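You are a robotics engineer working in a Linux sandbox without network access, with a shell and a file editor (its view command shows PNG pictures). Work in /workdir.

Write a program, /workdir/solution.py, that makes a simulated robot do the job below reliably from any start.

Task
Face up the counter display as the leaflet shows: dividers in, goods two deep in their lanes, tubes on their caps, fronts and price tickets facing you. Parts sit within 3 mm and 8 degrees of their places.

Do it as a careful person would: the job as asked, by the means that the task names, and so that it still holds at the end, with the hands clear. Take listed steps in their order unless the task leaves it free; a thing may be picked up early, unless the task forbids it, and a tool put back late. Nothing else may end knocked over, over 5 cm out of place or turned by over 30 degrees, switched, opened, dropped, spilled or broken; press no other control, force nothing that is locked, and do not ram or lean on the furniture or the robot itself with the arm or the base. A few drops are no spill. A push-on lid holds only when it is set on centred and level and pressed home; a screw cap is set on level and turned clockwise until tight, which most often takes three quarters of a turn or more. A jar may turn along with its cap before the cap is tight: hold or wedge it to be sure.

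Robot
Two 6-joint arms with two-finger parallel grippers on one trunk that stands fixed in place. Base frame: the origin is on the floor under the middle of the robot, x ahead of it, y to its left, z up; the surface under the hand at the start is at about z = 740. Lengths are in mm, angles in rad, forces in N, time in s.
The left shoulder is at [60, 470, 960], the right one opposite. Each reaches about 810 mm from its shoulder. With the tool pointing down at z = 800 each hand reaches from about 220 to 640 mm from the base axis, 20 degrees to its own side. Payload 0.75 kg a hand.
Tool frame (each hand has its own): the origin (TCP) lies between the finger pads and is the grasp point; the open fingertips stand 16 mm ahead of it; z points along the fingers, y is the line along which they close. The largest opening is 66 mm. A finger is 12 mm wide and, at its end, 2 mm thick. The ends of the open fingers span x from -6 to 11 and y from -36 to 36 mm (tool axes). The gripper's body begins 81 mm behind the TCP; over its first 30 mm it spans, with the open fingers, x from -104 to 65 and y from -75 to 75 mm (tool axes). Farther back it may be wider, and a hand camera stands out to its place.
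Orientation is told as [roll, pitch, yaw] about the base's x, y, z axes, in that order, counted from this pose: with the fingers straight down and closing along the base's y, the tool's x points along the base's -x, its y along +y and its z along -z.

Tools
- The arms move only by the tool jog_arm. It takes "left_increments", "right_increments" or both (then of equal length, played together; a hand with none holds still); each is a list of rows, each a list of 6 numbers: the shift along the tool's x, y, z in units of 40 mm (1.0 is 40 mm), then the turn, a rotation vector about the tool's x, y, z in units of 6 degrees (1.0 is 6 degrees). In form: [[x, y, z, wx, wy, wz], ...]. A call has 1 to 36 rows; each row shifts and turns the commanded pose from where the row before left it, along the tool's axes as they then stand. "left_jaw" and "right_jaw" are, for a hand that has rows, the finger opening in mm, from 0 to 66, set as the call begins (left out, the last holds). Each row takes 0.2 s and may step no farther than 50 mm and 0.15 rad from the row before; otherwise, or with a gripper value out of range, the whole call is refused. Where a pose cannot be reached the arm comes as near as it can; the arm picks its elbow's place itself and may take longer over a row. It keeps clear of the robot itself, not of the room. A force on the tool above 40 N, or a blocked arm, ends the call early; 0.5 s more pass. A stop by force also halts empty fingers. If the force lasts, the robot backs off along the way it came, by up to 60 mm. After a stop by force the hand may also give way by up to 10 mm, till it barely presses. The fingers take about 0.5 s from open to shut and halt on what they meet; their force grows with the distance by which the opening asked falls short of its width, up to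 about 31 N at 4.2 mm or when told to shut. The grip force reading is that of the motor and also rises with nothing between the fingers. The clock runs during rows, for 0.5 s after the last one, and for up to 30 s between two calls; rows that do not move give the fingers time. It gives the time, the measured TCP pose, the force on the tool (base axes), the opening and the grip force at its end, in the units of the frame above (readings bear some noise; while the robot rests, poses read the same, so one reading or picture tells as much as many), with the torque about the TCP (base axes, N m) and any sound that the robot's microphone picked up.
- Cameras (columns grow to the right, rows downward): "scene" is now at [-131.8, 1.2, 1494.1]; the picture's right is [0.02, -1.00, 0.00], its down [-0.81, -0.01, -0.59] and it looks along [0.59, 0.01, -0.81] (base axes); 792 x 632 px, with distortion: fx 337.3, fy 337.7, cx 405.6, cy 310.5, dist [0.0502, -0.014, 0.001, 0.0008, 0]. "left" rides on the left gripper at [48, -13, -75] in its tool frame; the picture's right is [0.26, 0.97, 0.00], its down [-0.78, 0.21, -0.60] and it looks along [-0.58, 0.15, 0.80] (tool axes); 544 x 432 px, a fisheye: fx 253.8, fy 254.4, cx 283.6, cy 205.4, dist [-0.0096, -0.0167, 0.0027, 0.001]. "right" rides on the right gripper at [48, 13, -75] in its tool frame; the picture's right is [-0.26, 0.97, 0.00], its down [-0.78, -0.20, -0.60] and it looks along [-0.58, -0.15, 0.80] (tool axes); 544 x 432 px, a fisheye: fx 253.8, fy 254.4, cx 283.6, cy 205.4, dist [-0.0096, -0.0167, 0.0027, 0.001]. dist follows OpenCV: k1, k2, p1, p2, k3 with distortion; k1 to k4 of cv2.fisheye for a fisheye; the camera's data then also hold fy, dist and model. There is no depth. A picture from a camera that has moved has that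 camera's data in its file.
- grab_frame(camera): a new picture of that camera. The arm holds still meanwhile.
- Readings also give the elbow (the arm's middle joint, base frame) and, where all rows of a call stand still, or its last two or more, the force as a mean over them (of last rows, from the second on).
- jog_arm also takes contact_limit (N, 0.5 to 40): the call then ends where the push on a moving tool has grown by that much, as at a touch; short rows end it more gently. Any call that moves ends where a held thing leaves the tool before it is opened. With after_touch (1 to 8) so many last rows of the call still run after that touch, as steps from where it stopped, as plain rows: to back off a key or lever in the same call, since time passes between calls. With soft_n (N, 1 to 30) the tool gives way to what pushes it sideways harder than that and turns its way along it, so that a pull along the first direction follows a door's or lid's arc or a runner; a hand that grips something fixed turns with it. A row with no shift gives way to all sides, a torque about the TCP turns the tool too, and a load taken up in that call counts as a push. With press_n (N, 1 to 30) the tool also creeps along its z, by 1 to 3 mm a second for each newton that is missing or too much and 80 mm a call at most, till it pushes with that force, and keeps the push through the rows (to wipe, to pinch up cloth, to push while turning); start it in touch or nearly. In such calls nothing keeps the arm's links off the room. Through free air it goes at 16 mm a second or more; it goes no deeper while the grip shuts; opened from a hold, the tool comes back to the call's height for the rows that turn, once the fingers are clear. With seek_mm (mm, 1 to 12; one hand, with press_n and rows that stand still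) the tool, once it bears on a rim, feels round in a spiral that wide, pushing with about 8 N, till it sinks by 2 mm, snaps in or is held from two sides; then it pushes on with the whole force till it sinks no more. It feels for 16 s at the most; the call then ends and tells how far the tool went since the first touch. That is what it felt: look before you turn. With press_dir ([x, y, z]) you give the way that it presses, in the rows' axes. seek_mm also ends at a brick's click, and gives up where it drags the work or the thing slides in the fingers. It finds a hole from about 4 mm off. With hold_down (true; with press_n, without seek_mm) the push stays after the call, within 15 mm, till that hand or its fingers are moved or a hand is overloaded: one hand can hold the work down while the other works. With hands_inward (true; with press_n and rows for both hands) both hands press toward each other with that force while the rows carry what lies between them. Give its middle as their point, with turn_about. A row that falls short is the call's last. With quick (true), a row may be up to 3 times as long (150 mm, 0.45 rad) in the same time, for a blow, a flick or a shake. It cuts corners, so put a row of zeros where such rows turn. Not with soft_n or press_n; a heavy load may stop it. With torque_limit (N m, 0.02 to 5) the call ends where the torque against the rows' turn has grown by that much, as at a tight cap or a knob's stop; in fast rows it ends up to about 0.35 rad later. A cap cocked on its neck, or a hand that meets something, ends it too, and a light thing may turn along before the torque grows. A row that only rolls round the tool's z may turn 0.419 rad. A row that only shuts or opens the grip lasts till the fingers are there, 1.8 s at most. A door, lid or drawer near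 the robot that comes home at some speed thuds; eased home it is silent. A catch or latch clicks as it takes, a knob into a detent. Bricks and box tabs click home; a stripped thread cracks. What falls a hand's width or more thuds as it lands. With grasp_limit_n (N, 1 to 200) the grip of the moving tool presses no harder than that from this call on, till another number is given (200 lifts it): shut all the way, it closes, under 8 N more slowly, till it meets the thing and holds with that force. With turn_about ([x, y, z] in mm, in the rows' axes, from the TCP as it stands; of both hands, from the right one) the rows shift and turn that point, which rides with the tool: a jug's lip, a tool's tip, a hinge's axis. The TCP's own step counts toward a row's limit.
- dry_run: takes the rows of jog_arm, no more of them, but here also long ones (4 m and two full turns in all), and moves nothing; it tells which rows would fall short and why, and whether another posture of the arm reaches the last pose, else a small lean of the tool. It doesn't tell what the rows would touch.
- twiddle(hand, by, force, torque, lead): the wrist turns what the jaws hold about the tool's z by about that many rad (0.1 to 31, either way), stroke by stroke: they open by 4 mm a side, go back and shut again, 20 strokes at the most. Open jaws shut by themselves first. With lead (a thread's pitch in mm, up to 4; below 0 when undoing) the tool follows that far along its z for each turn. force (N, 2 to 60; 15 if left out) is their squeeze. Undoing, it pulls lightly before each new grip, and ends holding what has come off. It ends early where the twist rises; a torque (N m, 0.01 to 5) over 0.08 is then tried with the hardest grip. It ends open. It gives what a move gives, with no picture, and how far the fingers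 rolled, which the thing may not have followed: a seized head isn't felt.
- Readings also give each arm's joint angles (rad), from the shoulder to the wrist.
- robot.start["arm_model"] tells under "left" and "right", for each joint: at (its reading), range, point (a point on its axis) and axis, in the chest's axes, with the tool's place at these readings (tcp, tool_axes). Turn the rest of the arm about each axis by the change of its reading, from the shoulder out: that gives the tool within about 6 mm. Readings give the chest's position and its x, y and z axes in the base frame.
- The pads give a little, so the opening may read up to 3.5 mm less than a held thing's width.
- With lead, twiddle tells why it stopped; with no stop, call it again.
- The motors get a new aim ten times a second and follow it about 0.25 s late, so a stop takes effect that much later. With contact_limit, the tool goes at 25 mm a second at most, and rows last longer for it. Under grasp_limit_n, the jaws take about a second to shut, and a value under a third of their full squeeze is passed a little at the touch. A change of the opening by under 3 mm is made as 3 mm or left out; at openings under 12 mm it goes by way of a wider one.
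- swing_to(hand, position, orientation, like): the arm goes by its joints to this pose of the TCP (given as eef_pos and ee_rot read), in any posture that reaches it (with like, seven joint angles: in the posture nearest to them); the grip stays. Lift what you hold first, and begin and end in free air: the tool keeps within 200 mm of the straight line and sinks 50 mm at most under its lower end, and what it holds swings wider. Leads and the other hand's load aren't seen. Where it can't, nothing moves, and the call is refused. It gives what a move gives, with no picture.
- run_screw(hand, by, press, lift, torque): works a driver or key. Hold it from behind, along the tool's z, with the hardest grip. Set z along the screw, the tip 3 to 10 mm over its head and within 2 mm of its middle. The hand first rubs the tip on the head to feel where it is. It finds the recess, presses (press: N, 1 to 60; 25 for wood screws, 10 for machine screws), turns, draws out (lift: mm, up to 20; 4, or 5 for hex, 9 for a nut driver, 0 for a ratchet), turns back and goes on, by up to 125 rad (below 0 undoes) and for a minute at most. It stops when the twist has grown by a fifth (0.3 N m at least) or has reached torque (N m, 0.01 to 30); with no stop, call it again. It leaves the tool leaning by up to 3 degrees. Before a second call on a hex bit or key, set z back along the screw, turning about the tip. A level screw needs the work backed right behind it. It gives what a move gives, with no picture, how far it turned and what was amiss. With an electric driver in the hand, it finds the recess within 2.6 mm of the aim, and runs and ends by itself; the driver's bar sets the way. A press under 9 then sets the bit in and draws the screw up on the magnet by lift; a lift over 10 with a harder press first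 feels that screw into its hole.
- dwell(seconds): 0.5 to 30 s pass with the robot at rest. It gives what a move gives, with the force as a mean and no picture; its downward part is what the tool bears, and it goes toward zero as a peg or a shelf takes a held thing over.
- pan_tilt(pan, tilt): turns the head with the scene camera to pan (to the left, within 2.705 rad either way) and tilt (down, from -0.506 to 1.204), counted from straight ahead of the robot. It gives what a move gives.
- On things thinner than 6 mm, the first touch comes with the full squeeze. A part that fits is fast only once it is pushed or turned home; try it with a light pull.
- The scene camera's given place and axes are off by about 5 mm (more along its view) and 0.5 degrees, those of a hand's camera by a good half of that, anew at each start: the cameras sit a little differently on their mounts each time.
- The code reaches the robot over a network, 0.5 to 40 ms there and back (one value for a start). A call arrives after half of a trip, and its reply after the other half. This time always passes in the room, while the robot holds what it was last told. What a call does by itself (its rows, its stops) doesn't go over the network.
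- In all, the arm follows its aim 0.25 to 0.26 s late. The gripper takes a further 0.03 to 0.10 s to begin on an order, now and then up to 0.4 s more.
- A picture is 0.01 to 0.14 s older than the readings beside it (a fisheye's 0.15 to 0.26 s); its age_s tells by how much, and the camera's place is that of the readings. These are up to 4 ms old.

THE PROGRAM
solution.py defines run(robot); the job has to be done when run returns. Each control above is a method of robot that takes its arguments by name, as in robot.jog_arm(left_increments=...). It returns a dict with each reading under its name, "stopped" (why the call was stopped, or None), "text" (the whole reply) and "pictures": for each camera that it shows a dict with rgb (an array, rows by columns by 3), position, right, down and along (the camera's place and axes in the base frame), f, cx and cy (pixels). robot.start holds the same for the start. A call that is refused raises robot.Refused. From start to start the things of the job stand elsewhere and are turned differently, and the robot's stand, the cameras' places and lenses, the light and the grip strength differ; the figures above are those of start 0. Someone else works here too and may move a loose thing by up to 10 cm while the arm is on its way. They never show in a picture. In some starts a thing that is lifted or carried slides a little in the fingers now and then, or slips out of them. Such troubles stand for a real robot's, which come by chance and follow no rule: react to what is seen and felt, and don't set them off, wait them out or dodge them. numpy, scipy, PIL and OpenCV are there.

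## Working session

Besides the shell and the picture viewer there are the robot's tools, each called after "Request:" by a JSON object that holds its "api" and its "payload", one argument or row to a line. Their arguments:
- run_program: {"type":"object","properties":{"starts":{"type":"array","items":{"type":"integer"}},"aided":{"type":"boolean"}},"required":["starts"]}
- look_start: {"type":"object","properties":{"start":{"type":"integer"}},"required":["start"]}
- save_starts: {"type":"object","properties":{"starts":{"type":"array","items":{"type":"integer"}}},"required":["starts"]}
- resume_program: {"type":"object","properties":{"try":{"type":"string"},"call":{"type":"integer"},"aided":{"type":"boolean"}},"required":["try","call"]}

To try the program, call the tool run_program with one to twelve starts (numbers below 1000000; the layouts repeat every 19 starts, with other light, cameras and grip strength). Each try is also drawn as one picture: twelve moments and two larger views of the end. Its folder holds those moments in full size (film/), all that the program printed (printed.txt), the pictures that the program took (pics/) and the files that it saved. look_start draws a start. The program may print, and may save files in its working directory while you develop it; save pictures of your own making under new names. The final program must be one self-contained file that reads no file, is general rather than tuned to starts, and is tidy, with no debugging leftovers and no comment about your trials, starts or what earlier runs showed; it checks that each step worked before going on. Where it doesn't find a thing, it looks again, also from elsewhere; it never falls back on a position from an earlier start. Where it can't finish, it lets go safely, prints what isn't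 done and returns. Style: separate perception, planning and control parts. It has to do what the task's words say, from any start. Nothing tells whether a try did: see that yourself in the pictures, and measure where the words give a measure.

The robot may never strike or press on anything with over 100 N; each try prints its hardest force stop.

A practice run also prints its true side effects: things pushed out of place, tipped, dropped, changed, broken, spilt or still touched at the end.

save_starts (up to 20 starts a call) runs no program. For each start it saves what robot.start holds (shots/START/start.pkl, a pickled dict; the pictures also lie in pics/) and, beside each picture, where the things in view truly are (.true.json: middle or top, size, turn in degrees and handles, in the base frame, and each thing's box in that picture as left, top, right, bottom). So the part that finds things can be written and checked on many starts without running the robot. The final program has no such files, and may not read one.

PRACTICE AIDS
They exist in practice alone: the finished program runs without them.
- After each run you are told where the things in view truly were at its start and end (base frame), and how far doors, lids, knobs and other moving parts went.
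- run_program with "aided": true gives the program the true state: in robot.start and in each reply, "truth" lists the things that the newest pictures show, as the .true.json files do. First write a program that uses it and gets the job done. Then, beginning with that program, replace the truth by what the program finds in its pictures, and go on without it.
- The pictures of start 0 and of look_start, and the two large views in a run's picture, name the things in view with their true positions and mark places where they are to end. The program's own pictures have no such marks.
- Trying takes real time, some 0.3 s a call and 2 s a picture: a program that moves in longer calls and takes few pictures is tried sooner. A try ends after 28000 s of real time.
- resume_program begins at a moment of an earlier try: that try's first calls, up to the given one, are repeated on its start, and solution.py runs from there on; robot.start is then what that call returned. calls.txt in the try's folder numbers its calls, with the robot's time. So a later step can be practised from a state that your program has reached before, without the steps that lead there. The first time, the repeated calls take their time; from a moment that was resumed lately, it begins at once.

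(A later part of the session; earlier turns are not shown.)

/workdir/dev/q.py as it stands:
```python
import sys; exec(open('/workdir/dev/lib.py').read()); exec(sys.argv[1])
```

Request:
{"api": "run_program", "payload": {
  "starts": [62,63,64,65,66,67,68,69],
  "aided": true
}}

```text
start 62: the program ran to its end; ended at 2145 s after 929 calls; force stops 0; side effects: none; picture: runs/027_start62/film.png
truly, at the start (base frame, mm): lane divider middle [351.0, 35.0, 767.0], turned -171.0 degrees; lane divider middle [344.0, -185.0, 767.0], turned -136.0 degrees; lane divider middle [369.0, -502.0, 767.0], turned 27.0 degrees; orange tube middle [413.0, 144.0, 835.0], turned 36.0 degrees; orange tube middle [687.0, -305.0, 835.0], turned -177.0 degrees; orange price ticket middle [408.0, -277.0, 770.0], turned -90.0 degrees; navy tube middle [643.0, -427.0, 840.0], turned 64.0 degrees; navy tube middle [491.0, 245.0, 840.0], turned 29.0 degrees; blue price ticket middle [408.0, -107.0, 770.0], turned -90.0 degrees; white tube middle [633.0, 128.0, 825.0], turned 42.0 degrees; white tube middle [524.0, -562.0, 825.0], turned 122.0 degrees; white price ticket middle [408.0, -22.0, 770.0], turned -90.0 degrees; green serum box middle [473.0, -438.0, 807.0], turned 119.0 degrees; green serum box middle [506.0, 337.0, 807.0], turned -129.0 degrees; green price ticket middle [408.0, -192.0, 770.0], turned -90.0 degrees
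truly, at the end (base frame, mm): lane divider middle [575.0, -69.0, 787.0], turned 90.0 degrees; lane divider middle [576.0, -230.0, 787.0], turned -90.0 degrees; lane divider middle [576.0, -149.0, 787.0], turned 90.0 degrees; orange tube middle [602.0, -29.0, 865.0], turned -89.0 degrees; orange tube middle [543.0, -29.0, 865.0], turned -90.0 degrees; orange price ticket middle [490.0, -31.0, 784.0], turned -90.0 degrees; navy tube middle [544.0, -108.0, 870.0], turned -90.0 degrees; navy tube middle [602.0, -109.0, 870.0], turned -91.0 degrees; blue price ticket middle [490.0, -111.0, 784.0], turned -90.0 degrees; white tube middle [543.0, -189.0, 855.0], turned -91.0 degrees; white tube middle [599.0, -188.0, 855.0], turned -90.0 degrees; white price ticket middle [491.0, -190.0, 784.0], turned -90.0 degrees; green serum box middle [602.0, -268.0, 837.0], turned -90.0 degrees; green serum box middle [544.0, -270.0, 837.0], turned -90.0 degrees; green price ticket middle [491.0, -270.0, 784.0], turned -90.0 degrees
The display is faced up.
END calls 929 hops 24 t 2145 real 2485 cpu 438 MB 291

start 63: the program ran to its end; ended at 2178 s after 946 calls; force stops 0; side effects: none; picture: runs/027_start63/film.png
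truly, at the start (base frame, mm): lane divider middle [340.0, 151.0, 767.0], turned 156.0 degrees; lane divider middle [339.0, 11.0, 767.0], turned -50.0 degrees; lane divider middle [356.0, -108.0, 767.0], turned 33.0 degrees; orange tube middle [496.0, 178.0, 835.0], turned -13.0 degrees; orange tube middle [545.0, -554.0, 835.0], turned -78.0 degrees; orange price ticket middle [408.0, -227.0, 770.0], turned -90.0 degrees; navy tube middle [451.0, -125.0, 840.0], turned -86.0 degrees; navy tube middle [594.0, 315.0, 840.0], turned -92.0 degrees; blue price ticket middle [408.0, -57.0, 770.0], turned -90.0 degrees; white tube middle [526.0, 418.0, 825.0], turned -71.0 degrees; white tube middle [513.0, -420.0, 825.0], turned 95.0 degrees; white price ticket middle [408.0, 28.0, 770.0], turned -90.0 degrees; green serum box middle [391.0, -380.0, 807.0], turned -100.0 degrees; green serum box middle [360.0, 333.0, 807.0], turned -74.0 degrees; green price ticket middle [408.0, -142.0, 770.0], turned -90.0 degrees
truly, at the end (base frame, mm): lane divider middle [575.0, -19.0, 787.0], turned 90.0 degrees; lane divider middle [576.0, -180.0, 787.0], turned -90.0 degrees; lane divider middle [576.0, -99.0, 787.0], turned 90.0 degrees; orange tube middle [601.0, 20.0, 865.0], turned -89.0 degrees; orange tube middle [545.0, 19.0, 865.0], turned -88.0 degrees; orange price ticket middle [490.0, 20.0, 784.0], turned -90.0 degrees; navy tube middle [601.0, -60.0, 870.0], turned -90.0 degrees; navy tube middle [544.0, -59.0, 870.0], turned -87.0 degrees; blue price ticket middle [490.0, -60.0, 784.0], turned -90.0 degrees; white tube middle [600.0, -139.0, 855.0], turned -90.0 degrees; white tube middle [545.0, -140.0, 855.0], turned -88.0 degrees; white price ticket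 middle [490.0, -140.0, 784.0], turned -90.0 degrees; green serum box middle [601.0, -220.0, 837.0], turned -90.0 degrees; green serum box middle [544.0, -219.0, 837.0], turned -90.0 degrees; green price ticket middle [490.0, -220.0, 784.0], turned -90.0 degrees
The display is faced up.
END calls 946 hops 24 t 2178 real 2533 cpu 447 MB 282

start 64: the program ran to its end; ended at 2722 s after 1172 calls; force stops 0; side effects: none; picture: runs/027_start64/film.png
truly, at the start (base frame, mm): lane divider middle [407.0, -48.0, 767.0], turned -170.0 degrees; lane divider middle [305.0, -153.0, 767.0], turned -1.0 degrees; lane divider middle [308.0, -427.0, 767.0], turned 4.0 degrees; orange tube middle [420.0, 177.0, 835.0], turned -123.0 degrees; orange tube middle [667.0, -560.0, 835.0], turned 36.0 degrees; orange price ticket middle [358.0, -428.0, 770.0], turned -90.0 degrees; navy tube middle [618.0, -336.0, 840.0], turned 8.0 degrees; navy tube middle [574.0, 149.0, 840.0], turned -134.0 degrees; blue price ticket middle [358.0, -258.0, 770.0], turned -90.0 degrees; white tube middle [316.0, -34.0, 825.0], turned 61.0 degrees; white tube middle [447.0, -568.0, 825.0], turned -34.0 degrees; white price ticket middle [358.0, -173.0, 770.0], turned -90.0 degrees; green serum box middle [669.0, -418.0, 807.0], turned 80.0 degrees; green serum box middle [604.0, -5.0, 807.0], turned -122.0 degrees; green price ticket middle [358.0, -343.0, 770.0], turned -90.0 degrees
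truly, at the end (base frame, mm): lane divider middle [526.0, -380.0, 787.0], turned 90.0 degrees; lane divider middle [526.0, -221.0, 787.0], turned 90.0 degrees; lane divider middle [526.0, -300.0, 787.0], turned 90.0 degrees; orange tube middle [492.0, -180.0, 865.0], turned -91.0 degrees; orange tube middle [551.0, -179.0, 865.0], turned -89.0 degrees; orange price ticket middle [440.0, -181.0, 784.0], turned -90.0 degrees; navy tube middle [550.0, -258.0, 870.0], turned -89.0 degrees; navy tube middle [494.0, -259.0, 870.0], turned -90.0 degrees; blue price ticket middle [440.0, -260.0, 784.0], turned -90.0 degrees; white tube middle [492.0, -339.0, 855.0], turned -90.0 degrees; white tube middle [549.0, -339.0, 855.0], turned -88.0 degrees; white price ticket middle [440.0, -340.0, 784.0], turned -90.0 degrees; green serum box middle [494.0, -420.0, 837.0], turned -90.0 degrees; green serum box middle [551.0, -418.0, 837.0], turned -90.0 degrees; green price ticket middle [440.0, -419.0, 784.0], turned -90.0 degrees
Trying anew, for the right hand is held up by something.
STOPPED 420 jog_arm stopped in row 9 (right hand): the held thing left the tool; the commanded pose is now the measured one
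Trying anew, for the right arm was stopped: stopped in row 9 (right hand): the held thing left the tool; the commanded pose is now the measured one.
STOPPED 856 jog_arm stopped in row 7 (right hand): the held thing left the tool; the commanded pose is now the measured one
Trying anew, for the right arm was stopped: stopped in row 7 (right hand): the held thing left the tool; the commanded pose is now the measured one.
STOPPED 937 jog_arm stopped in row 7 (right hand): the held thing left the tool; the commanded pose is now the measured one
Trying anew, for the right arm was stopped: stopped in row 7 (right hand): the held thing left the tool; the commanded pose is now the measured one.
The display is faced up.
END calls 1172 hops 30 t 2722 real 3011 cpu 614 MB 303

start 65: the program ran to its end; ended at 2095 s after 904 calls; force stops 0; side effects: none; picture: runs/027_start65/film.png
truly, at the start (base frame, mm): lane divider middle [491.0, 211.0, 767.0], turned -21.0 degrees; lane divider middle [355.0, -346.0, 767.0], turned -169.0 degrees; lane divider middle [455.0, -134.0, 767.0], turned -174.0 degrees; orange tube middle [406.0, 313.0, 835.0], turned -131.0 degrees; orange tube middle [503.0, -378.0, 835.0], turned -86.0 degrees; orange price ticket middle [408.0, -178.0, 770.0], turned -90.0 degrees; navy tube middle [677.0, -203.0, 840.0], turned 24.0 degrees; navy tube middle [674.0, 74.0, 840.0], turned 151.0 degrees; blue price ticket middle [408.0, -8.0, 770.0], turned -90.0 degrees; white tube middle [672.0, 183.0, 825.0], turned -115.0 degrees; white tube middle [664.0, -316.0, 825.0], turned -5.0 degrees; white price ticket middle [408.0, 77.0, 770.0], turned -90.0 degrees; green serum box middle [417.0, -475.0, 807.0], turned -4.0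 degrees; green serum box middle [573.0, 290.0, 807.0], turned 152.0 degrees; green price ticket middle [408.0, -93.0, 770.0], turned -90.0 degrees
truly, at the end (base frame, mm): lane divider middle [576.0, 30.0, 787.0], turned -90.0 degrees; lane divider middle [576.0, -130.0, 787.0], turned -90.0 degrees; lane divider middle [576.0, -50.0, 787.0], turned 90.0 degrees; orange tube middle [602.0, 70.0, 865.0], turned -90.0 degrees; orange tube middle [544.0, 69.0, 865.0], turned -90.0 degrees; orange price ticket middle [490.0, 69.0, 784.0], turned -90.0 degrees; navy tube middle [544.0, -10.0, 870.0], turned -90.0 degrees; navy tube middle [601.0, -9.0, 870.0], turned -85.0 degrees; blue price ticket middle [490.0, -9.0, 784.0], turned -90.0 degrees; white tube middle [545.0, -90.0, 855.0], turned -86.0 degrees; white tube middle [600.0, -89.0, 855.0], turned -90.0 degrees; white price ticket middle [490.0, -90.0, 784.0], turned -90.0 degrees; green serum box middle [601.0, -170.0, 837.0], turned -90.0 degrees; green serum box middle [545.0, -170.0, 837.0], turned -90.0 degrees; green price ticket middle [490.0, -170.0, 784.0], turned -90.0 degrees
The display is faced up.
END calls 904 hops 22 t 2095 real 2344 cpu 434 MB 274

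start 66: the program ran to its end; ended at 2120 s after 915 calls; force stops 0; side effects: none; picture: runs/027_start66/film.png
truly, at the start (base frame, mm): lane divider middle [400.0, -101.0, 767.0], turned 165.0 degrees; lane divider middle [314.0, -121.0, 767.0], turned 158.0 degrees; lane divider middle [393.0, -337.0, 767.0], turned 118.0 degrees; orange tube middle [313.0, 355.0, 835.0], turned -140.0 degrees; orange tube middle [294.0, -305.0, 835.0], turned -82.0 degrees; orange price ticket middle [358.0, -228.0, 770.0], turned -90.0 degrees; navy tube middle [664.0, -250.0, 840.0], turned 16.0 degrees; navy tube middle [434.0, 315.0, 840.0], turned -137.0 degrees; blue price ticket middle [358.0, -58.0, 770.0], turned -90.0 degrees; white tube middle [533.0, 172.0, 825.0], turned 21.0 degrees; white tube middle [562.0, -376.0, 825.0], turned -27.0 degrees; white price ticket middle [358.0, 27.0, 770.0], turned -90.0 degrees; green serum box middle [409.0, -471.0, 807.0], turned -173.0 degrees; green serum box middle [294.0, 153.0, 807.0], turned -47.0 degrees; green price ticket middle [358.0, -143.0, 770.0], turned -90.0 degrees
truly, at the end (base frame, mm): lane divider middle [526.0, -20.0, 787.0], turned 90.0 degrees; lane divider middle [525.0, -100.0, 787.0], turned -90.0 degrees; lane divider middle [526.0, -180.0, 787.0], turned -90.0 degrees; orange tube middle [552.0, 20.0, 865.0], turned -90.0 degrees; orange tube middle [493.0, 19.0, 865.0], turned -89.0 degrees; orange price ticket middle [440.0, 21.0, 784.0], turned -90.0 degrees; navy tube middle [548.0, -60.0, 870.0], turned -89.0 degrees; navy tube middle [495.0, -60.0, 870.0], turned -91.0 degrees; blue price ticket middle [441.0, -61.0, 784.0], turned -90.0 degrees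; white tube middle [493.0, -140.0, 855.0], turned -90.0 degrees; white tube middle [549.0, -139.0, 855.0], turned -89.0 degrees; white price ticket middle [440.0, -141.0, 784.0], turned -90.0 degrees; green serum box middle [552.0, -221.0, 837.0], turned -90.0 degrees; green serum box middle [495.0, -220.0, 837.0], turned -90.0 degrees; green price ticket middle [440.0, -221.0, 784.0], turned -90.0 degrees
The display is faced up.
END calls 915 hops 21 t 2120 real 2443 cpu 486 MB 259

start 67: the program ran to its end; ended at 2351 s after 1056 calls; force stops 0; side effects: none; picture: runs/027_start67/film.png
truly, at the start (base frame, mm): lane divider middle [333.0, -71.0, 767.0], turned -4.0 degrees; lane divider middle [299.0, -265.0, 767.0], turned -176.0 degrees; lane divider middle [355.0, -198.0, 767.0], turned 7.0 degrees; orange tube middle [708.0, 257.0, 835.0], turned -3.0 degrees; orange tube middle [395.0, -431.0, 835.0], turned 32.0 degrees; orange price ticket middle [408.0, -178.0, 770.0], turned -90.0 degrees; navy tube middle [384.0, -334.0, 840.0], turned -90.0 degrees; navy tube middle [442.0, 453.0, 840.0], turned 108.0 degrees; blue price ticket middle [408.0, -8.0, 770.0], turned -90.0 degrees; white tube middle [454.0, 221.0, 825.0], turned -114.0 degrees; white tube middle [537.0, -360.0, 825.0], turned 50.0 degrees; white price ticket middle [408.0, 77.0, 770.0], turned -90.0 degrees; green serum box middle [654.0, -399.0, 807.0], turned 45.0 degrees; green serum box middle [548.0, 393.0, 807.0], turned -105.0 degrees; green price ticket middle [408.0, -93.0, 770.0], turned -90.0 degrees
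truly, at the end (base frame, mm): lane divider middle [576.0, 29.0, 787.0], turned 90.0 degrees; lane divider middle [576.0, -49.0, 787.0], turned -90.0 degrees; lane divider middle [576.0, -129.0, 787.0], turned 90.0 degrees; orange tube middle [545.0, 70.0, 865.0], turned -90.0 degrees; orange tube middle [601.0, 69.0, 865.0], turned -89.0 degrees; orange price ticket middle [490.0, 69.0, 784.0], turned -90.0 degrees; navy tube middle [545.0, -10.0, 870.0], turned -90.0 degrees; navy tube middle [601.0, -10.0, 870.0], turned -89.0 degrees; blue price ticket middle [490.0, -10.0, 784.0], turned -90.0 degrees; white tube middle [544.0, -89.0, 855.0], turned -87.0 degrees; white tube middle [601.0, -89.0, 855.0], turned -90.0 degrees; white price ticket middle [490.0, -90.0, 784.0], turned -90.0 degrees; green serum box middle [599.0, -170.0, 837.0], turned -90.0 degrees; green serum box middle [545.0, -170.0, 837.0], turned -90.0 degrees; green price ticket middle [490.0, -170.0, 784.0], turned -90.0 degrees
Trying anew, for the left arm cannot follow a straight line there.
The display is faced up.
END calls 1056 hops 26 t 2351 real 2656 cpu 437 MB 292

start 68: the program ran to its end; ended at 2593 s after 1160 calls; force stops 0; side effects: none; picture: runs/027_start68/film.png
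truly, at the start (base frame, mm): lane divider middle [355.0, 55.0, 767.0], turned 10.0 degrees; lane divider middle [344.0, -104.0, 767.0], turned -27.0 degrees; lane divider middle [412.0, -278.0, 767.0], turned -69.0 degrees; orange tube middle [545.0, 149.0, 835.0], turned 155.0 degrees; orange tube middle [617.0, -394.0, 835.0], turned 126.0 degrees; orange price ticket middle [408.0, -178.0, 770.0], turned -90.0 degrees; navy tube middle [611.0, -300.0, 840.0], turned -163.0 degrees; navy tube middle [610.0, 342.0, 840.0], turned 115.0 degrees; blue price ticket middle [408.0, -8.0, 770.0], turned -90.0 degrees; white tube middle [628.0, 242.0, 825.0], turned 11.0 degrees; white tube middle [392.0, -356.0, 825.0], turned -87.0 degrees; white price ticket middle [408.0, 77.0, 770.0], turned -90.0 degrees; green serum box middle [525.0, -450.0, 807.0], turned 69.0 degrees; green serum box middle [445.0, 375.0, 807.0], turned 51.0 degrees; green price ticket middle [408.0, -93.0, 770.0], turned -90.0 degrees
truly, at the end (base frame, mm): lane divider middle [575.0, 30.0, 787.0], turned 90.0 degrees; lane divider middle [576.0, -130.0, 787.0], turned 90.0 degrees; lane divider middle [576.0, -49.0, 787.0], turned 90.0 degrees; orange tube middle [601.0, 70.0, 865.0], turned -89.0 degrees; orange tube middle [544.0, 71.0, 865.0], turned -89.0 degrees; orange price ticket middle [490.0, 70.0, 784.0], turned -90.0 degrees; navy tube middle [545.0, -9.0, 870.0], turned -89.0 degrees; navy tube middle [600.0, -11.0, 870.0], turned -91.0 degrees; blue price ticket middle [490.0, -9.0, 784.0], turned -90.0 degrees; white tube middle [543.0, -90.0, 855.0], turned -88.0 degrees; white tube middle [601.0, -89.0, 855.0], turned -90.0 degrees; white price ticket middle [490.0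, -90.0, 784.0], turned -90.0 degrees; green serum box middle [602.0, -170.0, 837.0], turned -90.0 degrees; green serum box middle [544.0, -169.0, 837.0], turned -90.0 degrees; green price ticket middle [490.0, -170.0, 784.0], turned -90.0 degrees
Trying anew, for the right arm did not get there.
The display is faced up.
END calls 1160 hops 29 t 2593 real 3014 cpu 536 MB 299

start 69: the program ran to its end; ended at 1928 s after 832 calls; force stops 0; side effects: none; picture: runs/027_start69/film.png
truly, at the start (base frame, mm): lane divider middle [293.0, 123.0, 767.0], turned -30.0 degrees; lane divider middle [269.0, -79.0, 767.0], turned -10.0 degrees; lane divider middle [353.0, -407.0, 767.0], turned -43.0 degrees; orange tube middle [355.0, 231.0, 835.0], turned -100.0 degrees; orange tube middle [516.0, -398.0, 835.0], turned -169.0 degrees; orange price ticket middle [358.0, -228.0, 770.0], turned -90.0 degrees; navy tube middle [614.0, -267.0, 840.0], turned -142.0 degrees; navy tube middle [516.0, 379.0, 840.0], turned -115.0 degrees; blue price ticket middle [358.0, -58.0, 770.0], turned -90.0 degrees; white tube middle [503.0, 199.0, 825.0], turned 145.0 degrees; white tube middle [422.0, -287.0, 825.0], turned 98.0 degrees; white price ticket middle [358.0, 27.0, 770.0], turned -90.0 degrees; green serum box middle [400.0, -171.0, 807.0], turned -173.0 degrees; green serum box middle [660.0, 168.0, 807.0], turned 140.0 degrees; green price ticket middle [358.0, -143.0, 770.0], turned -90.0 degrees
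truly, at the end (base frame, mm): lane divider middle [526.0, -100.0, 787.0], turned -90.0 degrees; lane divider middle [526.0, -180.0, 787.0], turned -90.0 degrees; lane divider middle [526.0, -20.0, 787.0], turned -90.0 degrees; orange tube middle [551.0, 20.0, 865.0], turned -90.0 degrees; orange tube middle [494.0, 19.0, 865.0], turned -93.0 degrees; orange price ticket middle [440.0, 19.0, 784.0], turned -90.0 degrees; navy tube middle [495.0, -60.0, 870.0], turned -90.0 degrees; navy tube middle [552.0, -60.0, 870.0], turned -89.0 degrees; blue price ticket middle [440.0, -60.0, 784.0], turned -90.0 degrees; white tube middle [494.0, -139.0, 855.0], turned -91.0 degrees; white tube middle [550.0, -140.0, 855.0], turned -90.0 degrees; white price ticket middle [440.0, -140.0, 784.0], turned -90.0 degrees; green serum box middle [550.0, -220.0, 837.0], turned -90.0 degrees; green serum box middle [495.0, -220.0, 837.0], turned -90.0 degrees; green price ticket middle [440.0, -220.0, 784.0], turned -90.0 degrees
STOPPED 272 jog_arm stopped in row 7 (right hand): the held thing left the tool; the commanded pose is now the measured one
Trying anew, for the right arm was stopped: stopped in row 7 (right hand): the held thing left the tool; the commanded pose is now the measured one.
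STOPPED 287 jog_arm stopped in row 7 (right hand): the held thing left the tool; the commanded pose is now the measured one
Trying anew, for the right arm was stopped: stopped in row 7 (right hand): the held thing left the tool; the commanded pose is now the measured one.
STOPPED 302 jog_arm stopped in row 6 (right hand): the held thing left the tool; the commanded pose is now the measured one
Trying anew, for the right arm was stopped: stopped in row 6 (right hand): the held thing left the tool; the commanded pose is now the measured one.
The display is faced up.
END calls 832 hops 21 t 1928 real 2170 cpu 408 MB 271
```

```bash
cd /workdir && ls runs/027_start64 | head -20; export OMP_NUM_THREADS=1; python dev/an31.py runs/027_start6* 2>&1 | cut -c1-200 | tail -45
```

```text
calls.txt
film
film.png
log.pkl
pics
pics.bin
printed.txt
solution.py
spy.txt
start62 784 bl r   0 tip -3.8 z41 lean 33 c 0.4 true 0.5/0 z0 | c 0.4 true 0.5/0 z0
start62 825 wh r  12 tip -3.7 z43 lean 31 c 0.5 true 1.5/0 z0 | c 0.5 true 1.5/0 z0
start62 866 gr r  36 tip -3.7 z44 lean 19 c 0.7 true 1.5/0 z0 | c 0.7 true 1.5/0 z0
start62 910 or r   0 tip -2.1 z44 lean 34 c 0.2 true 0.5/0 z0 | c 0.2 true 0.5/0 z0
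start63 787 bl r   0 tip -2.9 z42 lean 33 c 0.4 true 0.5/0 z0 | c 0.4 true 0.5/0 z0
start63 827 wh r  12 tip -3.7 z43 lean 31 c 0.5 true 0.5/0 z0 | c 0.5 true 0.5/0 z0
start63 873 gr r  36 tip -3.0 z45 lean 19 c 0.7 true 0.5/0 z0 | c 0.7 true 0.5/0 z0
start63 928 or r  12 tip -3.0 z44 lean 34 c 0.5 true 0.5/0 z0 | c 0.7 true 0.5/0 z0
start64 1018 bl r  12 tip -3.4 z43 lean 34 c 0.4 true 0.5/0 z0 | c 0.4 true 0.5/0 z0
start64 1064 wh r  12 tip -3.7 z42 lean 33 c 0.2 true 0.5/0 z0 | c 0.2 true 0.5/0 z0
start64 1107 or r   0 tip -3.0 z43 lean 33 c 0.4 true 0.5/0 z0 | c 0.4 true 0.5/0 z0
start64 1152 gr r  36 tip -2.7 z44 lean 19 c 0.8 true 0.5/0 z0 | c 0.7 true 0.5/0 z0
start65 755 bl r  12 tip -4.1 z42 lean 33 c 0.6 true 0.5/0 z0 | c 0.7 true 0.5/0 z0
start65 798 gr r  36 tip -3.5 z45 lean 19 c 0.7 true 0.5/0 z0 | c 0.7 true 0.5/0 z0
start65 842 wh l  24 tip -3.6 z43 lean 33 c 0.3 true 0.5/0 z0 | c 0.3 true 0.5/0 z0
start65 887 or r  24 tip -4.8 z42 lean 34 c 0.4 true 0.5/0 z0 | c 0.5 true 0.5/0 z0 | c 0.6 true 0.5/0 z0
start66 758 bl r   0 tip -3.0 z44 lean 34 c 0.5 true 1.5/0 z0 | c 0.3 true 1.5/0 z0
start66 801 wh r  12 tip -4.0 z45 lean 27 c 0.5 true 0.5/0 z0 | c 0.5 true 0.5/0 z0
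start66 843 gr r  36 tip -2.6 z45 lean 18 c 0.7 true 0.5/0 z0 | c 0.7 true 0.5/0 z0
start66 887 or r   0 tip -3.4 z41 lean 33 c 0.6 true 0.5/0 z0 | c 0.7 true 0.5/0 z0
start67 902 bl r  12 tip -3.2 z41 lean 34 c 0.6 true 0.5/0 z0 | c 0.7 true 0.5/0 z0
start67 948 gr r  36 tip -3.9 z45 lean 19 c 0.7 true 0.5/0 z0 | c 0.7 true 0.5/0 z0
start67 994 or r  24 tip -3.7 z43 lean 34 c 0.5 true 0.5/0 z0 | c 0.7 true 0.5/0 z0
start67 1038 wh l  24 tip -4.2 z45 lean 33 c 0.3 true 0.5/0 z0 | c 0.3 true 0.5/0 z0 | c 0.3 true 0.5/0 z0
start68 1012 bl r  12 tip -3.8 z44 lean 33 c 0.5 true 0.5/0 z0 | c 0.5 true 0.5/0 z0
start68 1056 gr r  36 tip -3.3 z44 lean 19 c 0.7 true 0.5/0 z0 | c 0.6 true 0.5/0 z0
start68 1102 or r  24 tip -3.9 z45 lean 33 c 0.5 true 0.5/0 z0 | c 0.5 true 0.5/0 z0
start68 1142 wh r  24 tip -3.4 z44 lean 30 c 0.5 true 0.5/0 z0 | c 0.5 true 0.5/0 z0
start69 676 bl r   0 tip -2.1 z43 lean 33 c 0.4 true 0.5/0 z0 | c 0.3 true 0.5/0 z0
start69 722 wh r  12 tip -2.3 z45 lean 27 c 0.5 true 0.5/0 z0 | c 0.5 true 0.5/0 z0
start69 764 gr r  36 tip -3.1 z45 lean 18 c 0.6 true 0.5/0 z0 | c 0.6 true 0.5/0 z0
start69 810 or r   0 tip -3.5 z43 lean 33 c 0.3 true 0.5/0 z0 | c 0.4 true 0.5/0 z0
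```

```bash
cd /workdir && for s in 62 63 64 65 66 67 68 69; do echo "== $s"; grep -A16 "CHECK step 4" runs/027_start$s/spy.txt | grep "true" | awk '{n=NF; x=$(n-3); y=$(n-2); d=sqrt(x*x+y*y); if (d>1.7) print}' | cut -c1-150;  grep -B0 "TROUBLE\|DIVERTED" runs/027_start$s/spy.txt | cut -c1-120; done
```

```text
== 62
    back of lane 1 believed 0.9 1.0 0.0 0/0 true 1.7 1.0 0.0 1/0
    back of lane 2 believed 0.5 1.1 -0.0 0/0 true 1.7 1.0 0.0 -1/0
    back of lane 3 believed -0.6 1.7 -0.1 -1/0 true -1.3 2.0 0.0 0/0
    back of lane 4 believed -0.4 1.6 -0.3 -0/0 true 0.3 2.0 -0.5 0/0
    front of lane 2 believed -0.1 1.6 0.1 0/0 true 0.6 2.0 0.0 0/0
== 63
    front of lane 1 believed 1.3 -1.2 0.1 3/0 true 1.6 -1.0 0.0 2/0
== 64
    back of lane 2 believed -1.0 2.2 -0.1 1/0 true -0.3 2.0 0.0 1/0
    back of lane 4 believed -0.9 2.2 -0.4 -0/0 true -0.7 2.0 -0.5 0/0
    front of lane 3 believed -1.2 0.7 0.0 -1/0 true -1.4 1.0 0.0 0/0
  TROUBLE #203 the right hand is held up by something
--
  TROUBLE #424 the right arm was stopped: stopped in row 9 (right hand): the held thing left the tool; the commanded pos
--
  TROUBLE #858 the right arm was stopped: stopped in row 7 (right hand): the held thing left the tool; the commanded pos
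--
  TROUBLE #939 the right arm was stopped: stopped in row 7 (right hand): the held thing left the tool; the commanded pos
== 65
== 66
    back of lane 2 believed -2.8 0.3 -0.0 1/0 true -2.3 0.0 0.0 1/0
    slot 2 believed 0.5 -0.6 0.0 0/1 true 1.5 -1.0 0.0 0/0
    back of lane 2 believed -3.0 0.4 -0.0 1/0 true -2.3 0.0 0.0 1/0
    slot 2 believed 0.5 -0.6 0.1 0/1 true 1.5 -1.0 0.0 0/0
    back of lane 2 believed -2.9 0.4 -0.0 1/0 true -2.3 0.0 0.0 1/0
    slot 2 believed 0.6 -0.6 0.1 0/1 true 1.5 -1.0 0.0 0/0
== 67
    back of lane 4 believed -2.7 0.3 -0.2 -0/0 true -2.7 0.0 -0.5 0/0
  TROUBLE #203 the left arm cannot follow a straight line there
== 68
    front of lane 2 believed 1.1 1.0 0.1 1/0 true 1.6 1.0 0.0 1/0
  TROUBLE #146 the right arm did not get there
== 69
  TROUBLE #274 the right arm was stopped: stopped in row 7 (right hand): the held thing left the tool; the commanded pos
--
  TROUBLE #289 the right arm was stopped: stopped in row 7 (right hand): the held thing left the tool; the commanded pos
--
  TROUBLE #304 the right arm was stopped: stopped in row 6 (right hand): the held thing left the tool; the commanded pos
```

```bash
cd /workdir && for s in 69; do awk '/HOP #2[4-9][0-9] |HOP #30[0-9] /{p=1} /HOP #3[3-9][0-9] /{p=0} p' runs/027_start$s/spy.txt | cut -c1-190 | head -60; done
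```

```text
HOP #261 t=559 white tube         [ 419. -285.] -> back of lane 3   ( 194  -40    0) r h166 tilt 38 az  90 lift 30 tw 0 lean 0 cost 9.6
  #266 s d 0.0/0.0 [D91 *wt74]  0.3s
  #267 r d 1.2/0.3 [D82 gsb32 *wt59] err 0.5 -0.7 0.3 yaw 0.9 tilt 0/0.0 at 62.9 -187.8 0.3 2.0s
  #269 r d 0.1/0.0 [D82 gsb50 *wt60] err 0.5 -0.5 0.3 yaw 0.9 tilt 0/0.0 at 62.9 -187.6 0.3 1.4s
STOPPED 272 jog_arm stopped in row 7 (right hand): the held thing left the tool; the commanded pose is now the measured one
  TROUBLE #274 the right arm was stopped: stopped in row 7 (right hand): the held thing left the tool; the commanded pose is now the measured one
Trying anew, for the right arm was stopped: stopped in row 7 (right hand): the held thing left the tool; the commanded pose is now the measured one.
  #277 r d 0.2/0.1 [D85]  1.8s
HOP #277 t=600 white tube         [ 418. -285.] -> spot             (  34 -315 -121) r h171 tilt 12 az  90 lift 30 tw 0 lean 0 cost 9.7
  #281 s d 0.0/0.0 [D92 *wt65]  1.1s
  #282 r d 0.3/0.2 [D88 *wt83] err 0.5 0.5 0.3 yaw -0.4 tilt 0/0.0 at 62.0 -187.6 0.3 0.4s
  #284 r d 0.2/0.0 [D91 *wt85] err 0.6 0.5 0.3 yaw -0.4 tilt 0/0.0 at 62.0 -187.6 0.3 0.4s
STOPPED 287 jog_arm stopped in row 7 (right hand): the held thing left the tool; the commanded pose is now the measured one
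  TROUBLE #289 the right arm was stopped: stopped in row 7 (right hand): the held thing left the tool; the commanded pose is now the measured one
Trying anew, for the right arm was stopped: stopped in row 7 (right hand): the held thing left the tool; the commanded pose is now the measured one.
  #292 r d 0.1/0.0 [D87]  0.7s
HOP #292 t=636 white tube         [ 419. -287.] -> spot             (  34 -315 -121) r h171 tilt  0 az  90 lift 30 tw 0 lean 0 cost 9.7
  #295 s d 0.0/0.0 [D92 *wt78]  0.4s
  #296 r d 0.4/0.2 [D80 *wt55] err 1.1 -0.3 0.3 yaw -0.5 tilt 0/0.0 at 62.5 -189.5 0.3 0.9s
  #298 r d 0.3/0.0 [D85 *wt42] err -0.3 -0.8 0.3 yaw -3.2 tilt 0/0.0 at 61.1 -189.9 0.3 5.3s
STOPPED 302 jog_arm stopped in row 6 (right hand): the held thing left the tool; the commanded pose is now the measured one
  TROUBLE #304 the right arm was stopped: stopped in row 6 (right hand): the held thing left the tool; the commanded pose is now the measured one
Trying anew, for the right arm was stopped: stopped in row 6 (right hand): the held thing left the tool; the commanded pose is now the measured one.
  #307 r d 0.4/0.0 [D81]  1.1s
HOP #307 t=672 white tube         [ 416. -287.] -> spot             (  26 -275   14) r h171 tilt 12 az  90 lift 30 tw 0 lean 0 cost 11.2
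  #311 s d 0.0/0.0 [D91 *wt73]  1.1s
  #312 r d 0.4/0.1 [D89 *wt51] err 0.4 1.5 0.3 yaw 0.7 tilt 0/0.0 at 59.8 -190.5 0.3 0.7s
  #314 r d 0.2/0.0 [D85 *wt44] err 0.4 1.2 0.3 yaw 0.6 tilt 0/0.0 at 59.9 -190.8 0.3 3.7s
  holds: gap 7.6 (width 6.0) grip 33.1
  watcher far 372 az -26 elev 27 across 0.68
  #324 r d 0.9/0.2 [D78] err -0.4 -0.5 0.4 yaw 0.0 tilt 0/0.4 at 29.3 -285.4 80.4 in hand 0.5 0.0 0.8|-0.0 0.0 -0.2 0.5s
  #325 l d 1.8/0.3 [D81 *wt81] err -0.7 0.7 0.9 yaw -0.1 tilt 0/0.3 at 28.9 -283.6 80.9 in hand -0.1 -0.0 0.4|0.0 -0.4 -0.1 0.7s
  #327 r d 0.9/0.2 [D83] err -0.4 0.2 0.9 yaw 0.1 tilt 1/0.3 at 24.8 -275.8 12.9 in hand -0.1 0.0 0.3|0.0 -0.4 -0.1 0.5s
  #328 l d 0.6/0.1 [D83 *wt72] err -0.5 0.6 0.3 yaw 0.0 tilt 1/0.4 at 24.8 -275.6 12.3 in hand -0.5 0.0 1.0|0.0 -0.3 -0.1 0.7s
  touch: pressure -0.8 -> 4.1 in 1, height 0.8 off -1.9 -1.0
  #333 r d 0.2/0.1 [D86 *wt49] err -0.9 1.0 -0.0 yaw -0.1 tilt 0/0.1 at 24.5 -276.6 -0.0 1.0s
  #334 l d 0.7/0.1 [D82 *wt80] err -0.8 1.0 -0.0 yaw -0.2 tilt 0/0.1 at 24.5 -276.6 -0.0 0.7s
  #336 r d 0.3/0.0 [D79 *wt68] err -0.7 1.0 -0.0 yaw -0.1 tilt 0/0.1 at 24.6 -276.7 -0.0 1.5s
  #337 l d 0.3/0.0 [D82 *wt82] err -0.7 0.9 0.0 yaw -0.2 tilt 0/0.1 at 24.7 -276.7 0.0 0.9s
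```

```bash
cd /workdir && grep -v "^  #" runs/027_start64/spy.txt | grep -v "watcher\|touch:\|^    \|Trying" | cut -c1-170
```

```text
HOP #37 t=109 lane divider       [ 303. -154.] -> groove 1         ( 168   80    0) r h 47 tilt  0 az 180 lift 30 tw 0 lean 0 cost 2.2
  holds: gap 2.9 (width 3.8) grip 29.6
  PLACED believed -0.1 1.0 -0.8 -0/1 true 0.0 0.0 -0.5 0/0
HOP #72 t=181 lane divider       [ 308. -429.] -> groove 2         ( 168    0    0) r h 47 tilt 30 az   0 lift 30 tw 0 lean 0 cost 2.7
  holds: gap 2.9 (width 3.8) grip 30.0
  PLACED believed -0.2 0.9 -0.8 -0/0 true 0.0 1.0 -0.5 0/0
HOP #106 t=252 lane divider       [405. -49.] -> groove 3         ( 168  -80    0) r h 47 tilt 20 az 180 lift 30 tw 0 lean 0 cost 3.5
  holds: gap 2.9 (width 3.8) grip 30.0
  NO WATCHER
  PLACED believed 0.0 -0.0 -0.0 -0/0 true 0.0 0.0 -0.5 0/0
  CHECK step 1 True
HOP #139 t=322 green serum box    [603.  -5.] -> back of lane 4   ( 194 -120    0) r h116 tilt 50 az  90 lift 30 tw 0 lean 0 cost 8.4
  holds: gap 42.6 (width 44.0) grip 29.7
  NO WATCHER
  PLACED believed 0.8 -2.7 -0.0 0/0 true 0.3 -3.0 -0.5 0/0
HOP #167 t=391 green serum box    [ 552. -423.] -> back of lane 4   ( 194 -120    0) r h116 tilt 12 az  90 lift 30 tw 0 lean 0 cost 1.0
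  holds: gap 42.6 (width 44.0) grip 30.3
  NO WATCHER
  NO WATCHER
  TROUBLE #203 the right hand is held up by something
HOP #203 t=469 green serum box    [ 549. -420.] -> back of lane 4   ( 194 -120    0) r h116 tilt  0 az  90 lift 30 tw 0 lean 0 cost 1.1
  holds: gap 42.6 (width 44.0) grip 30.0
  PLACED believed -0.4 2.0 -0.0 -0/0 true -0.7 2.0 -0.5 0/0
HOP #244 t=548 white tube         [ 448. -569.] -> back of lane 3   ( 194  -40    0) r h 92 tilt 56 az 150 lift 30 tw 0 lean 0 cost 11.1
  holds: gap 47.7 (width 49.7) grip 30.6
  PLACED believed -0.8 2.5 -0.0 3/0 true -0.3 3.1 0.0 4/0
HOP #280 t=639 white tube         [ 550. -338.] -> back of lane 3   ( 194  -40    0) r h 92 tilt 68 az 150 lift 30 tw 0 lean 0 cost 4.4
  holds: gap 47.5 (width 49.7) grip 29.9
  PLACED believed -0.5 0.6 -0.0 1/0 true -1.3 1.0 0.0 2/0
HOP #315 t=724 navy tube          [ 618. -336.] -> spot             (  91  234  110) r h201 tilt 25 az  90 lift 112 tw 0 lean 0 cost 14.5
  holds: gap 7.2 (width 6.0) grip 30.0
HOP #348 t=831 navy tube          [447. -70.] -> back of lane 2   ( 194   40    0) r h 92 tilt 56 az 150 lift 30 tw 0 lean 0 cost 8.1
  holds: gap 48.3 (width 49.9) grip 30.1
  PLACED believed -1.9 2.0 -0.0 0/0 true -1.3 2.0 0.0 1/0
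HOP #400 t=939 navy tube          [ 549. -259.] -> back of lane 2   ( 194   40    0) r h 92 tilt 56 az 150 lift 30 tw 0 lean 0 cost 5.4
  holds: gap 48.8 (width 49.9) grip 29.9
STOPPED 420 jog_arm stopped in row 9 (right hand): the held thing left the tool; the commanded pose is now the measured one
  TROUBLE #424 the right arm was stopped: stopped in row 9 (right hand): the held thing left the tool; the commanded pose is now the measured one
HOP #429 t=1014 navy tube          [ 554. -255.] -> back of lane 2   ( 194   40    0) r h 92 tilt 62 az 135 lift 30 tw 0 lean 0 cost 11.9
  holds: gap 44.3 (width 45.8) grip 30.3
  PLACED believed 0.0 1.7 -0.0 1/0 true -0.3 2.0 0.0 1/0
HOP #469 t=1099 orange tube        [ 667. -560.] -> spot             ( -72 -111  176) r h 92 tilt 62 az 105 lift 30 tw 0 lean 0 cost 10.1
  holds: gap 37.6 (width 36.7) grip 29.5
HOP #503 t=1220 orange tube        [ 281. -411.] -> back of lane 1   ( 194  120    0) r h 92 tilt 62 az 135 lift 30 tw 0 lean 0 cost 4.9
  holds: gap 43.9 (width 45.1) grip 29.8
  PLACED believed -2.0 1.6 -0.0 0/0 true -2.3 2.0 0.0 1/0
HOP #544 t=1314 orange tube        [ 548. -179.] -> back of lane 1   ( 194  120    0) r h 92 tilt 62 az 135 lift 30 tw 0 lean 0 cost 3.8
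  holds: gap 43.3 (width 45.1) grip 30.2
  PLACED believed 0.8 0.4 -0.0 0/0 true 0.7 1.0 0.0 1/0
  CHECK step 2 True
HOP #584 t=1406 orange tube        [419. 177.] -> spot             (  84  307  -11) l h 92 tilt 68 az 105 lift 30 tw 0 lean 0 cost 10.3
  holds: gap 38.6 (width 36.7) grip 29.9
HOP #614 t=1477 orange tube        [438.   7.] -> front of lane 1  ( 137  120    0) r h191 tilt 25 az  90 lift 30 tw 0 lean 0 cost 4.9
  holds: gap 7.0 (width 6.0) grip 29.6
  PLACED believed 6.7 -1.1 -0.0 0/0 true 6.6 -1.0 0.0 0/0
HOP #671 t=1595 orange tube        [ 500. -182.] -> front of lane 1  ( 137  120    0) r h 92 tilt 62 az   0 lift 30 tw 0 lean 0 cost 1.1
  holds: gap 51.7 (width 53.2) grip 29.9
  PLACED believed -1.4 -0.4 -0.0 -2/0 true -1.4 -0.0 0.0 -1/0
HOP #713 t=1684 navy tube          [573. 149.] -> spot             (  69  272  -86) l h 92 tilt 68 az   0 lift 30 tw 0 lean 0 cost 9.5
  holds: gap 54.9 (width 53.7) grip 30.0
HOP #742 t=1756 navy tube          [427. -32.] -> front of lane 2  ( 137   40    0) r h201 tilt 25 az  90 lift 30 tw 0 lean 0 cost 5.1
  holds: gap 5.1 (width 6.0) grip 30.1
  PLACED believed 1.3 0.3 -0.0 0/0 true 0.6 1.0 0.0 0/0
HOP #774 t=1836 green serum box    [ 669. -419.] -> spot             ( -72  150   -1) r h116 tilt 12 az   0 lift 30 tw 0 lean 0 cost 9.7
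  holds: gap 48.5 (width 50.0) grip 29.4
HOP #806 t=1915 green serum box    [ 282. -155.] -> front of lane 4  ( 137 -120    0) r h116 tilt  0 az 180 lift 30 tw 0 lean 0 cost 2.8
  holds: gap 48.5 (width 50.0) grip 29.9
  PLACED believed -0.1 -0.1 0.0 -1/0 true -0.8 0.0 -0.5 0/0
HOP #842 t=2006 white tube         [313. -35.] -> front of lane 3  ( 137  -40    0) r h171 tilt  0 az  90 lift 30 tw 0 lean 0 cost 2.2
STOPPED 856 jog_arm stopped in row 7 (right hand): the held thing left the tool; the commanded pose is now the measured one
  TROUBLE #858 the right arm was stopped: stopped in row 7 (right hand): the held thing left the tool; the commanded pose is now the measured one
HOP #863 t=2057 white tube         [314. -34.] -> front of lane 3  ( 137  -40    0) r h171 tilt 12 az  90 lift 30 tw 0 lean 0 cost 3.3
  holds: gap 8.6 (width 6.0) grip 30.2
  PLACED believed 1.1 -1.2 -0.0 0/0 true 0.6 -1.0 0.0 0/0
HOP #926 t=2187 white tube         [ 495. -342.] -> front of lane 3  ( 137  -40    0) r h171 tilt  0 az  90 lift 30 tw 0 lean 0 cost 1.8
STOPPED 937 jog_arm stopped in row 7 (right hand): the held thing left the tool; the commanded pose is now the measured one
  TROUBLE #939 the right arm was stopped: stopped in row 7 (right hand): the held thing left the tool; the commanded pose is now the measured one
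HOP #942 t=2230 white tube         [ 494. -342.] -> front of lane 3  ( 137  -40    0) r h171 tilt 12 az  90 lift 30 tw 0 lean 0 cost 2.0
  holds: gap 8.0 (width 6.0) grip 30.0
  PLACED believed -1.0 0.5 0.0 0/0 true -1.4 1.0 0.0 0/0
  CHECK step 3 True
HOP #991 t=2345 blue price ticket  [ 357. -259.] -> slot 2           (  81   40   -0) r h 56 tilt 12 az  90 lift 30 tw 0 lean 18 cost 28.1
  holds: gap 4.0 (width 5.0) grip 30.2
  PLACED believed 0.3 -0.2 0.3 0/0 true 0.5 0.0 0.0 0/0
HOP #1028 t=2420 white price ticket [ 356. -174.] -> slot 3           (  81  -40   -0) r h 56 tilt 12 az  90 lift 30 tw 0 lean 18 cost 20.8
  holds: gap 4.0 (width 5.0) grip 30.4
  PLACED believed 0.2 -0.2 0.6 0/0 true 0.5 0.0 0.0 0/0
HOP #1074 t=2514 orange price ticket [ 357. -429.] -> slot 1           (  81  120   -0) r h 56 tilt  0 az  90 lift 30 tw 0 lean 18 cost 13.7
  holds: gap 4.0 (width 5.0) grip 30.4
  PLACED believed 0.5 -0.9 0.3 0/0 true 0.5 -1.0 0.0 0/0
HOP #1117 t=2601 green price ticket [ 357. -344.] -> slot 4           (  81 -120   -0) r h 53 tilt 36 az  90 lift 30 tw 0 lean 12 cost 6.4
  holds: gap 4.0 (width 5.0) grip 30.0
  PLACED believed 0.0 0.5 -0.0 0/2 true 0.5 1.0 0.0 0/0
  CHECK step 4 True
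The display is faced up.
END calls 1172 hops 30 t 2722 real 3011 cpu 614 MB 303
```

```bash
cd /workdir && export OMP_NUM_THREADS=1; cat dev/an30.py; python dev/q.py "
for r,a,b in (('027_start69',270,274),('027_start69',285,288),('027_start69',299,303),('027_start69',315,319),('027_start64',853,857),('027_start64',934,938)):
    print(r); calls(r,a,b)
" | cut -c1-200
```

```text
import sys; exec(open('/workdir/dev/lib.py').read())
K={h:Kinematics(h) for h in SIDES}
for run in ['017_start5','018_start0','018_start4','020_start5','022_start34','024_start53']:
    if not os.path.exists('/workdir/runs/'+run+'/log.pkl'): continue
    L=load(run); log=L['log']
    for i,e in enumerate(log,1):
        r=e.get('reply') or {}
        if 'left the tool' not in (r.get('stopped') or ''): continue
        h=[h for h in SIDES if h+'_increments' in e['kw']][0]
        j=max(k for k in range(i) if log[k]['kw'].get(h+'_jaw')==0); T0=read_pose(log[j]['reply'],h); T=read_pose(r,h)
        row=int(r['stopped'].split('row ')[1].split()[0]); rows=np.array(e['kw'][h+'_increments'])
        hop=[n['text'] for n in L['notes'] if n['kind']=='hop' and n['call']<i][-1]
        print(run,i,'calls since grip',i-j-1,'dt %.1f'%(r['t']-log[j]['reply']['t']),'up %.0f'%(T[2,3]-T0[2,3]),'far %.0f'%np.linalg.norm((T-T0)[:2,3]),'tilt %.0f'%(tilt_of(T@inverse(T0))/DEG),'row',row,'of',len(rows),'mm/row',np.round(np.linalg.norm(rows[max(row-3,0):row,:3],axis=1)*40),r.get('sound'),'\n     ',hop[:120])
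027_start69
270 jog_a r 10  pos  424.0 -275.9  909.7 rot   -6.3   39.6   95.5 F   -3.4   -2.1   -1.5 gap 27.8 0.0  
271 jog_a r 4 0.0 pos  424.0 -275.7  909.8 rot   -6.3   39.5   95.4 F   -0.9   -2.1   -0.3 gap 8.4 32.9  
272 jog_a r 9  pos  422.9 -276.6  942.0 rot   -6.6   39.4   95.0 F   -0.3   -0.1   -1.8 gap 0.0 25.4 stopped in row 7 (right hand): the held thing left the tool; the commanded pose is now the measured
273 swing r 0  pos  422.9 -276.8  942.3 rot   -6.7   39.4   94.8 F    0.1    0.2   -1.1 gap 0.0 25.8  
274 jog_a r 11  pos  422.3 -277.4  988.5 rot   -7.0   39.6   94.4 F   -0.3   -0.1   -0.6 gap 0.0 25.8  
027_start69
285 jog_a r 10  pos  418.5 -286.8  907.8 rot    1.4    9.2  -81.9 F   -0.9   -0.1   -0.8 gap 28.1 0.1  
286 jog_a r 4 0.0 pos  418.6 -286.9  908.0 rot    1.4    9.2  -81.9 F    2.3   -0.3    0.2 gap 7.6 32.8  
287 jog_a r 9  pos  419.7 -287.7  938.9 rot    1.7    9.0  -82.2 F   -0.2    0.7   -0.4 gap 0.0 25.9 stopped in row 7 (right hand): the held thing left the tool; the commanded pose is now the measured
288 swing r 0  pos  419.8 -288.1  939.0 rot    1.7    8.9  -82.2 F   -2.1   -1.1   -2.3 gap 0.0 25.7  
027_start69
299 jog_a r 5  pos  420.6 -287.7  946.9 rot   -2.3    2.5   95.2 F   -0.1   -0.4   -0.4 gap 27.5 0.0  
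300 jog_a r 10  pos  420.4 -286.6  910.8 rot   -2.6    2.4   94.9 F    2.5    0.8    1.2 gap 27.5 0.1  
301 jog_a r 4 0.0 pos  420.2 -286.8  910.9 rot   -2.5    2.4   94.9 F   -1.2   -0.4   -0.6 gap 7.3 32.4  
302 jog_a r 9  pos  421.3 -287.4  942.5 rot   -2.7    2.3   94.9 F   -0.1   -1.2    0.1 gap 0.0 25.8 stopped in row 6 (right hand): the held thing left the tool; the commanded pose is now the measured
303 swing r 0  pos  421.3 -287.3  942.5 rot   -2.7    2.3   94.9 F    1.2    2.0   -0.3 gap 0.0 26.0  
027_start69
315 jog_a r 10  pos  419.7 -287.9  912.9 rot    3.5  -14.0  -86.9 F   -0.5    1.1   -1.7 gap 27.5 0.1  
316 jog_a r 4 0.0 pos  420.0 -288.2  913.0 rot    3.6  -14.1  -86.9 F    1.2    1.0    0.3 gap 7.6 32.2  
317 jog_a r 9  pos  419.1 -289.4  942.2 rot    3.4  -14.3  -87.0 F    0.0   -1.8   -2.4 gap 7.6 32.5  
318 jog_a r 12  pos  418.7 -278.4  992.6 rot    3.7  -14.2  -87.5 F    0.9    1.1   -2.0 gap 7.6 33.1  
319 jog_a r 27  pos  364.9 -304.3 1009.8 rot   -6.1   -1.3   42.3 F    2.4    2.0   -1.4 gap 7.6 33.0  
027_start64
853 jog_a r 10  pos  312.7  -28.6  909.2 rot   -1.8   -0.6   63.3 F   -1.5   -3.8   -1.7 gap 27.9 0.0  
854 jog_a r 5  pos  314.2  -29.0  909.8 rot   -2.3   -0.7   63.4 F   -1.2   -3.2   -0.4 gap 27.9 0.1  
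855 jog_a r 4 0.0 pos  314.5  -28.9  910.1 rot   -2.3   -0.7   63.1 F   -1.4   -1.9   -0.5 gap 7.0 30.1  
856 jog_a r 9  pos  314.5  -28.0  942.5 rot   -2.2   -1.3   63.0 F   -0.7    0.3    0.4 gap 0.0 24.1 stopped in row 7 (right hand): the held thing left the tool; the commanded pose is now the measured
857 swing r 0  pos  314.5  -28.0  942.6 rot   -2.2   -1.3   63.0 F    1.1    3.7    0.9 gap 0.0 23.8  
027_start64
934 jog_a r 10  pos  494.9 -337.8  938.9 rot   -1.5    1.3   92.0 F   -2.2   -1.1   -1.2 gap 28.1 0.0  
935 jog_a r 5  pos  496.4 -340.3  939.2 rot   -1.9    2.0   91.7 F    3.1    0.5    0.4 gap 28.1 0.1  
936 jog_a r 4 0.0 pos  496.5 -340.3  939.4 rot   -2.0    2.0   91.7 F   -2.6   -1.0   -0.4 gap 8.2 30.2  
937 jog_a r 9  pos  496.3 -340.2  971.5 rot   -2.4    1.9   91.6 F    1.8    0.0   -2.1 gap 0.0 22.4 stopped in row 7 (right hand): the held thing left the tool; the commanded pose is now the measured
938 swing r 0  pos  496.6 -339.8  971.7 rot   -2.5    1.9   91.6 F    0.6    0.1    0.4 gap 0.0 22.2  
```

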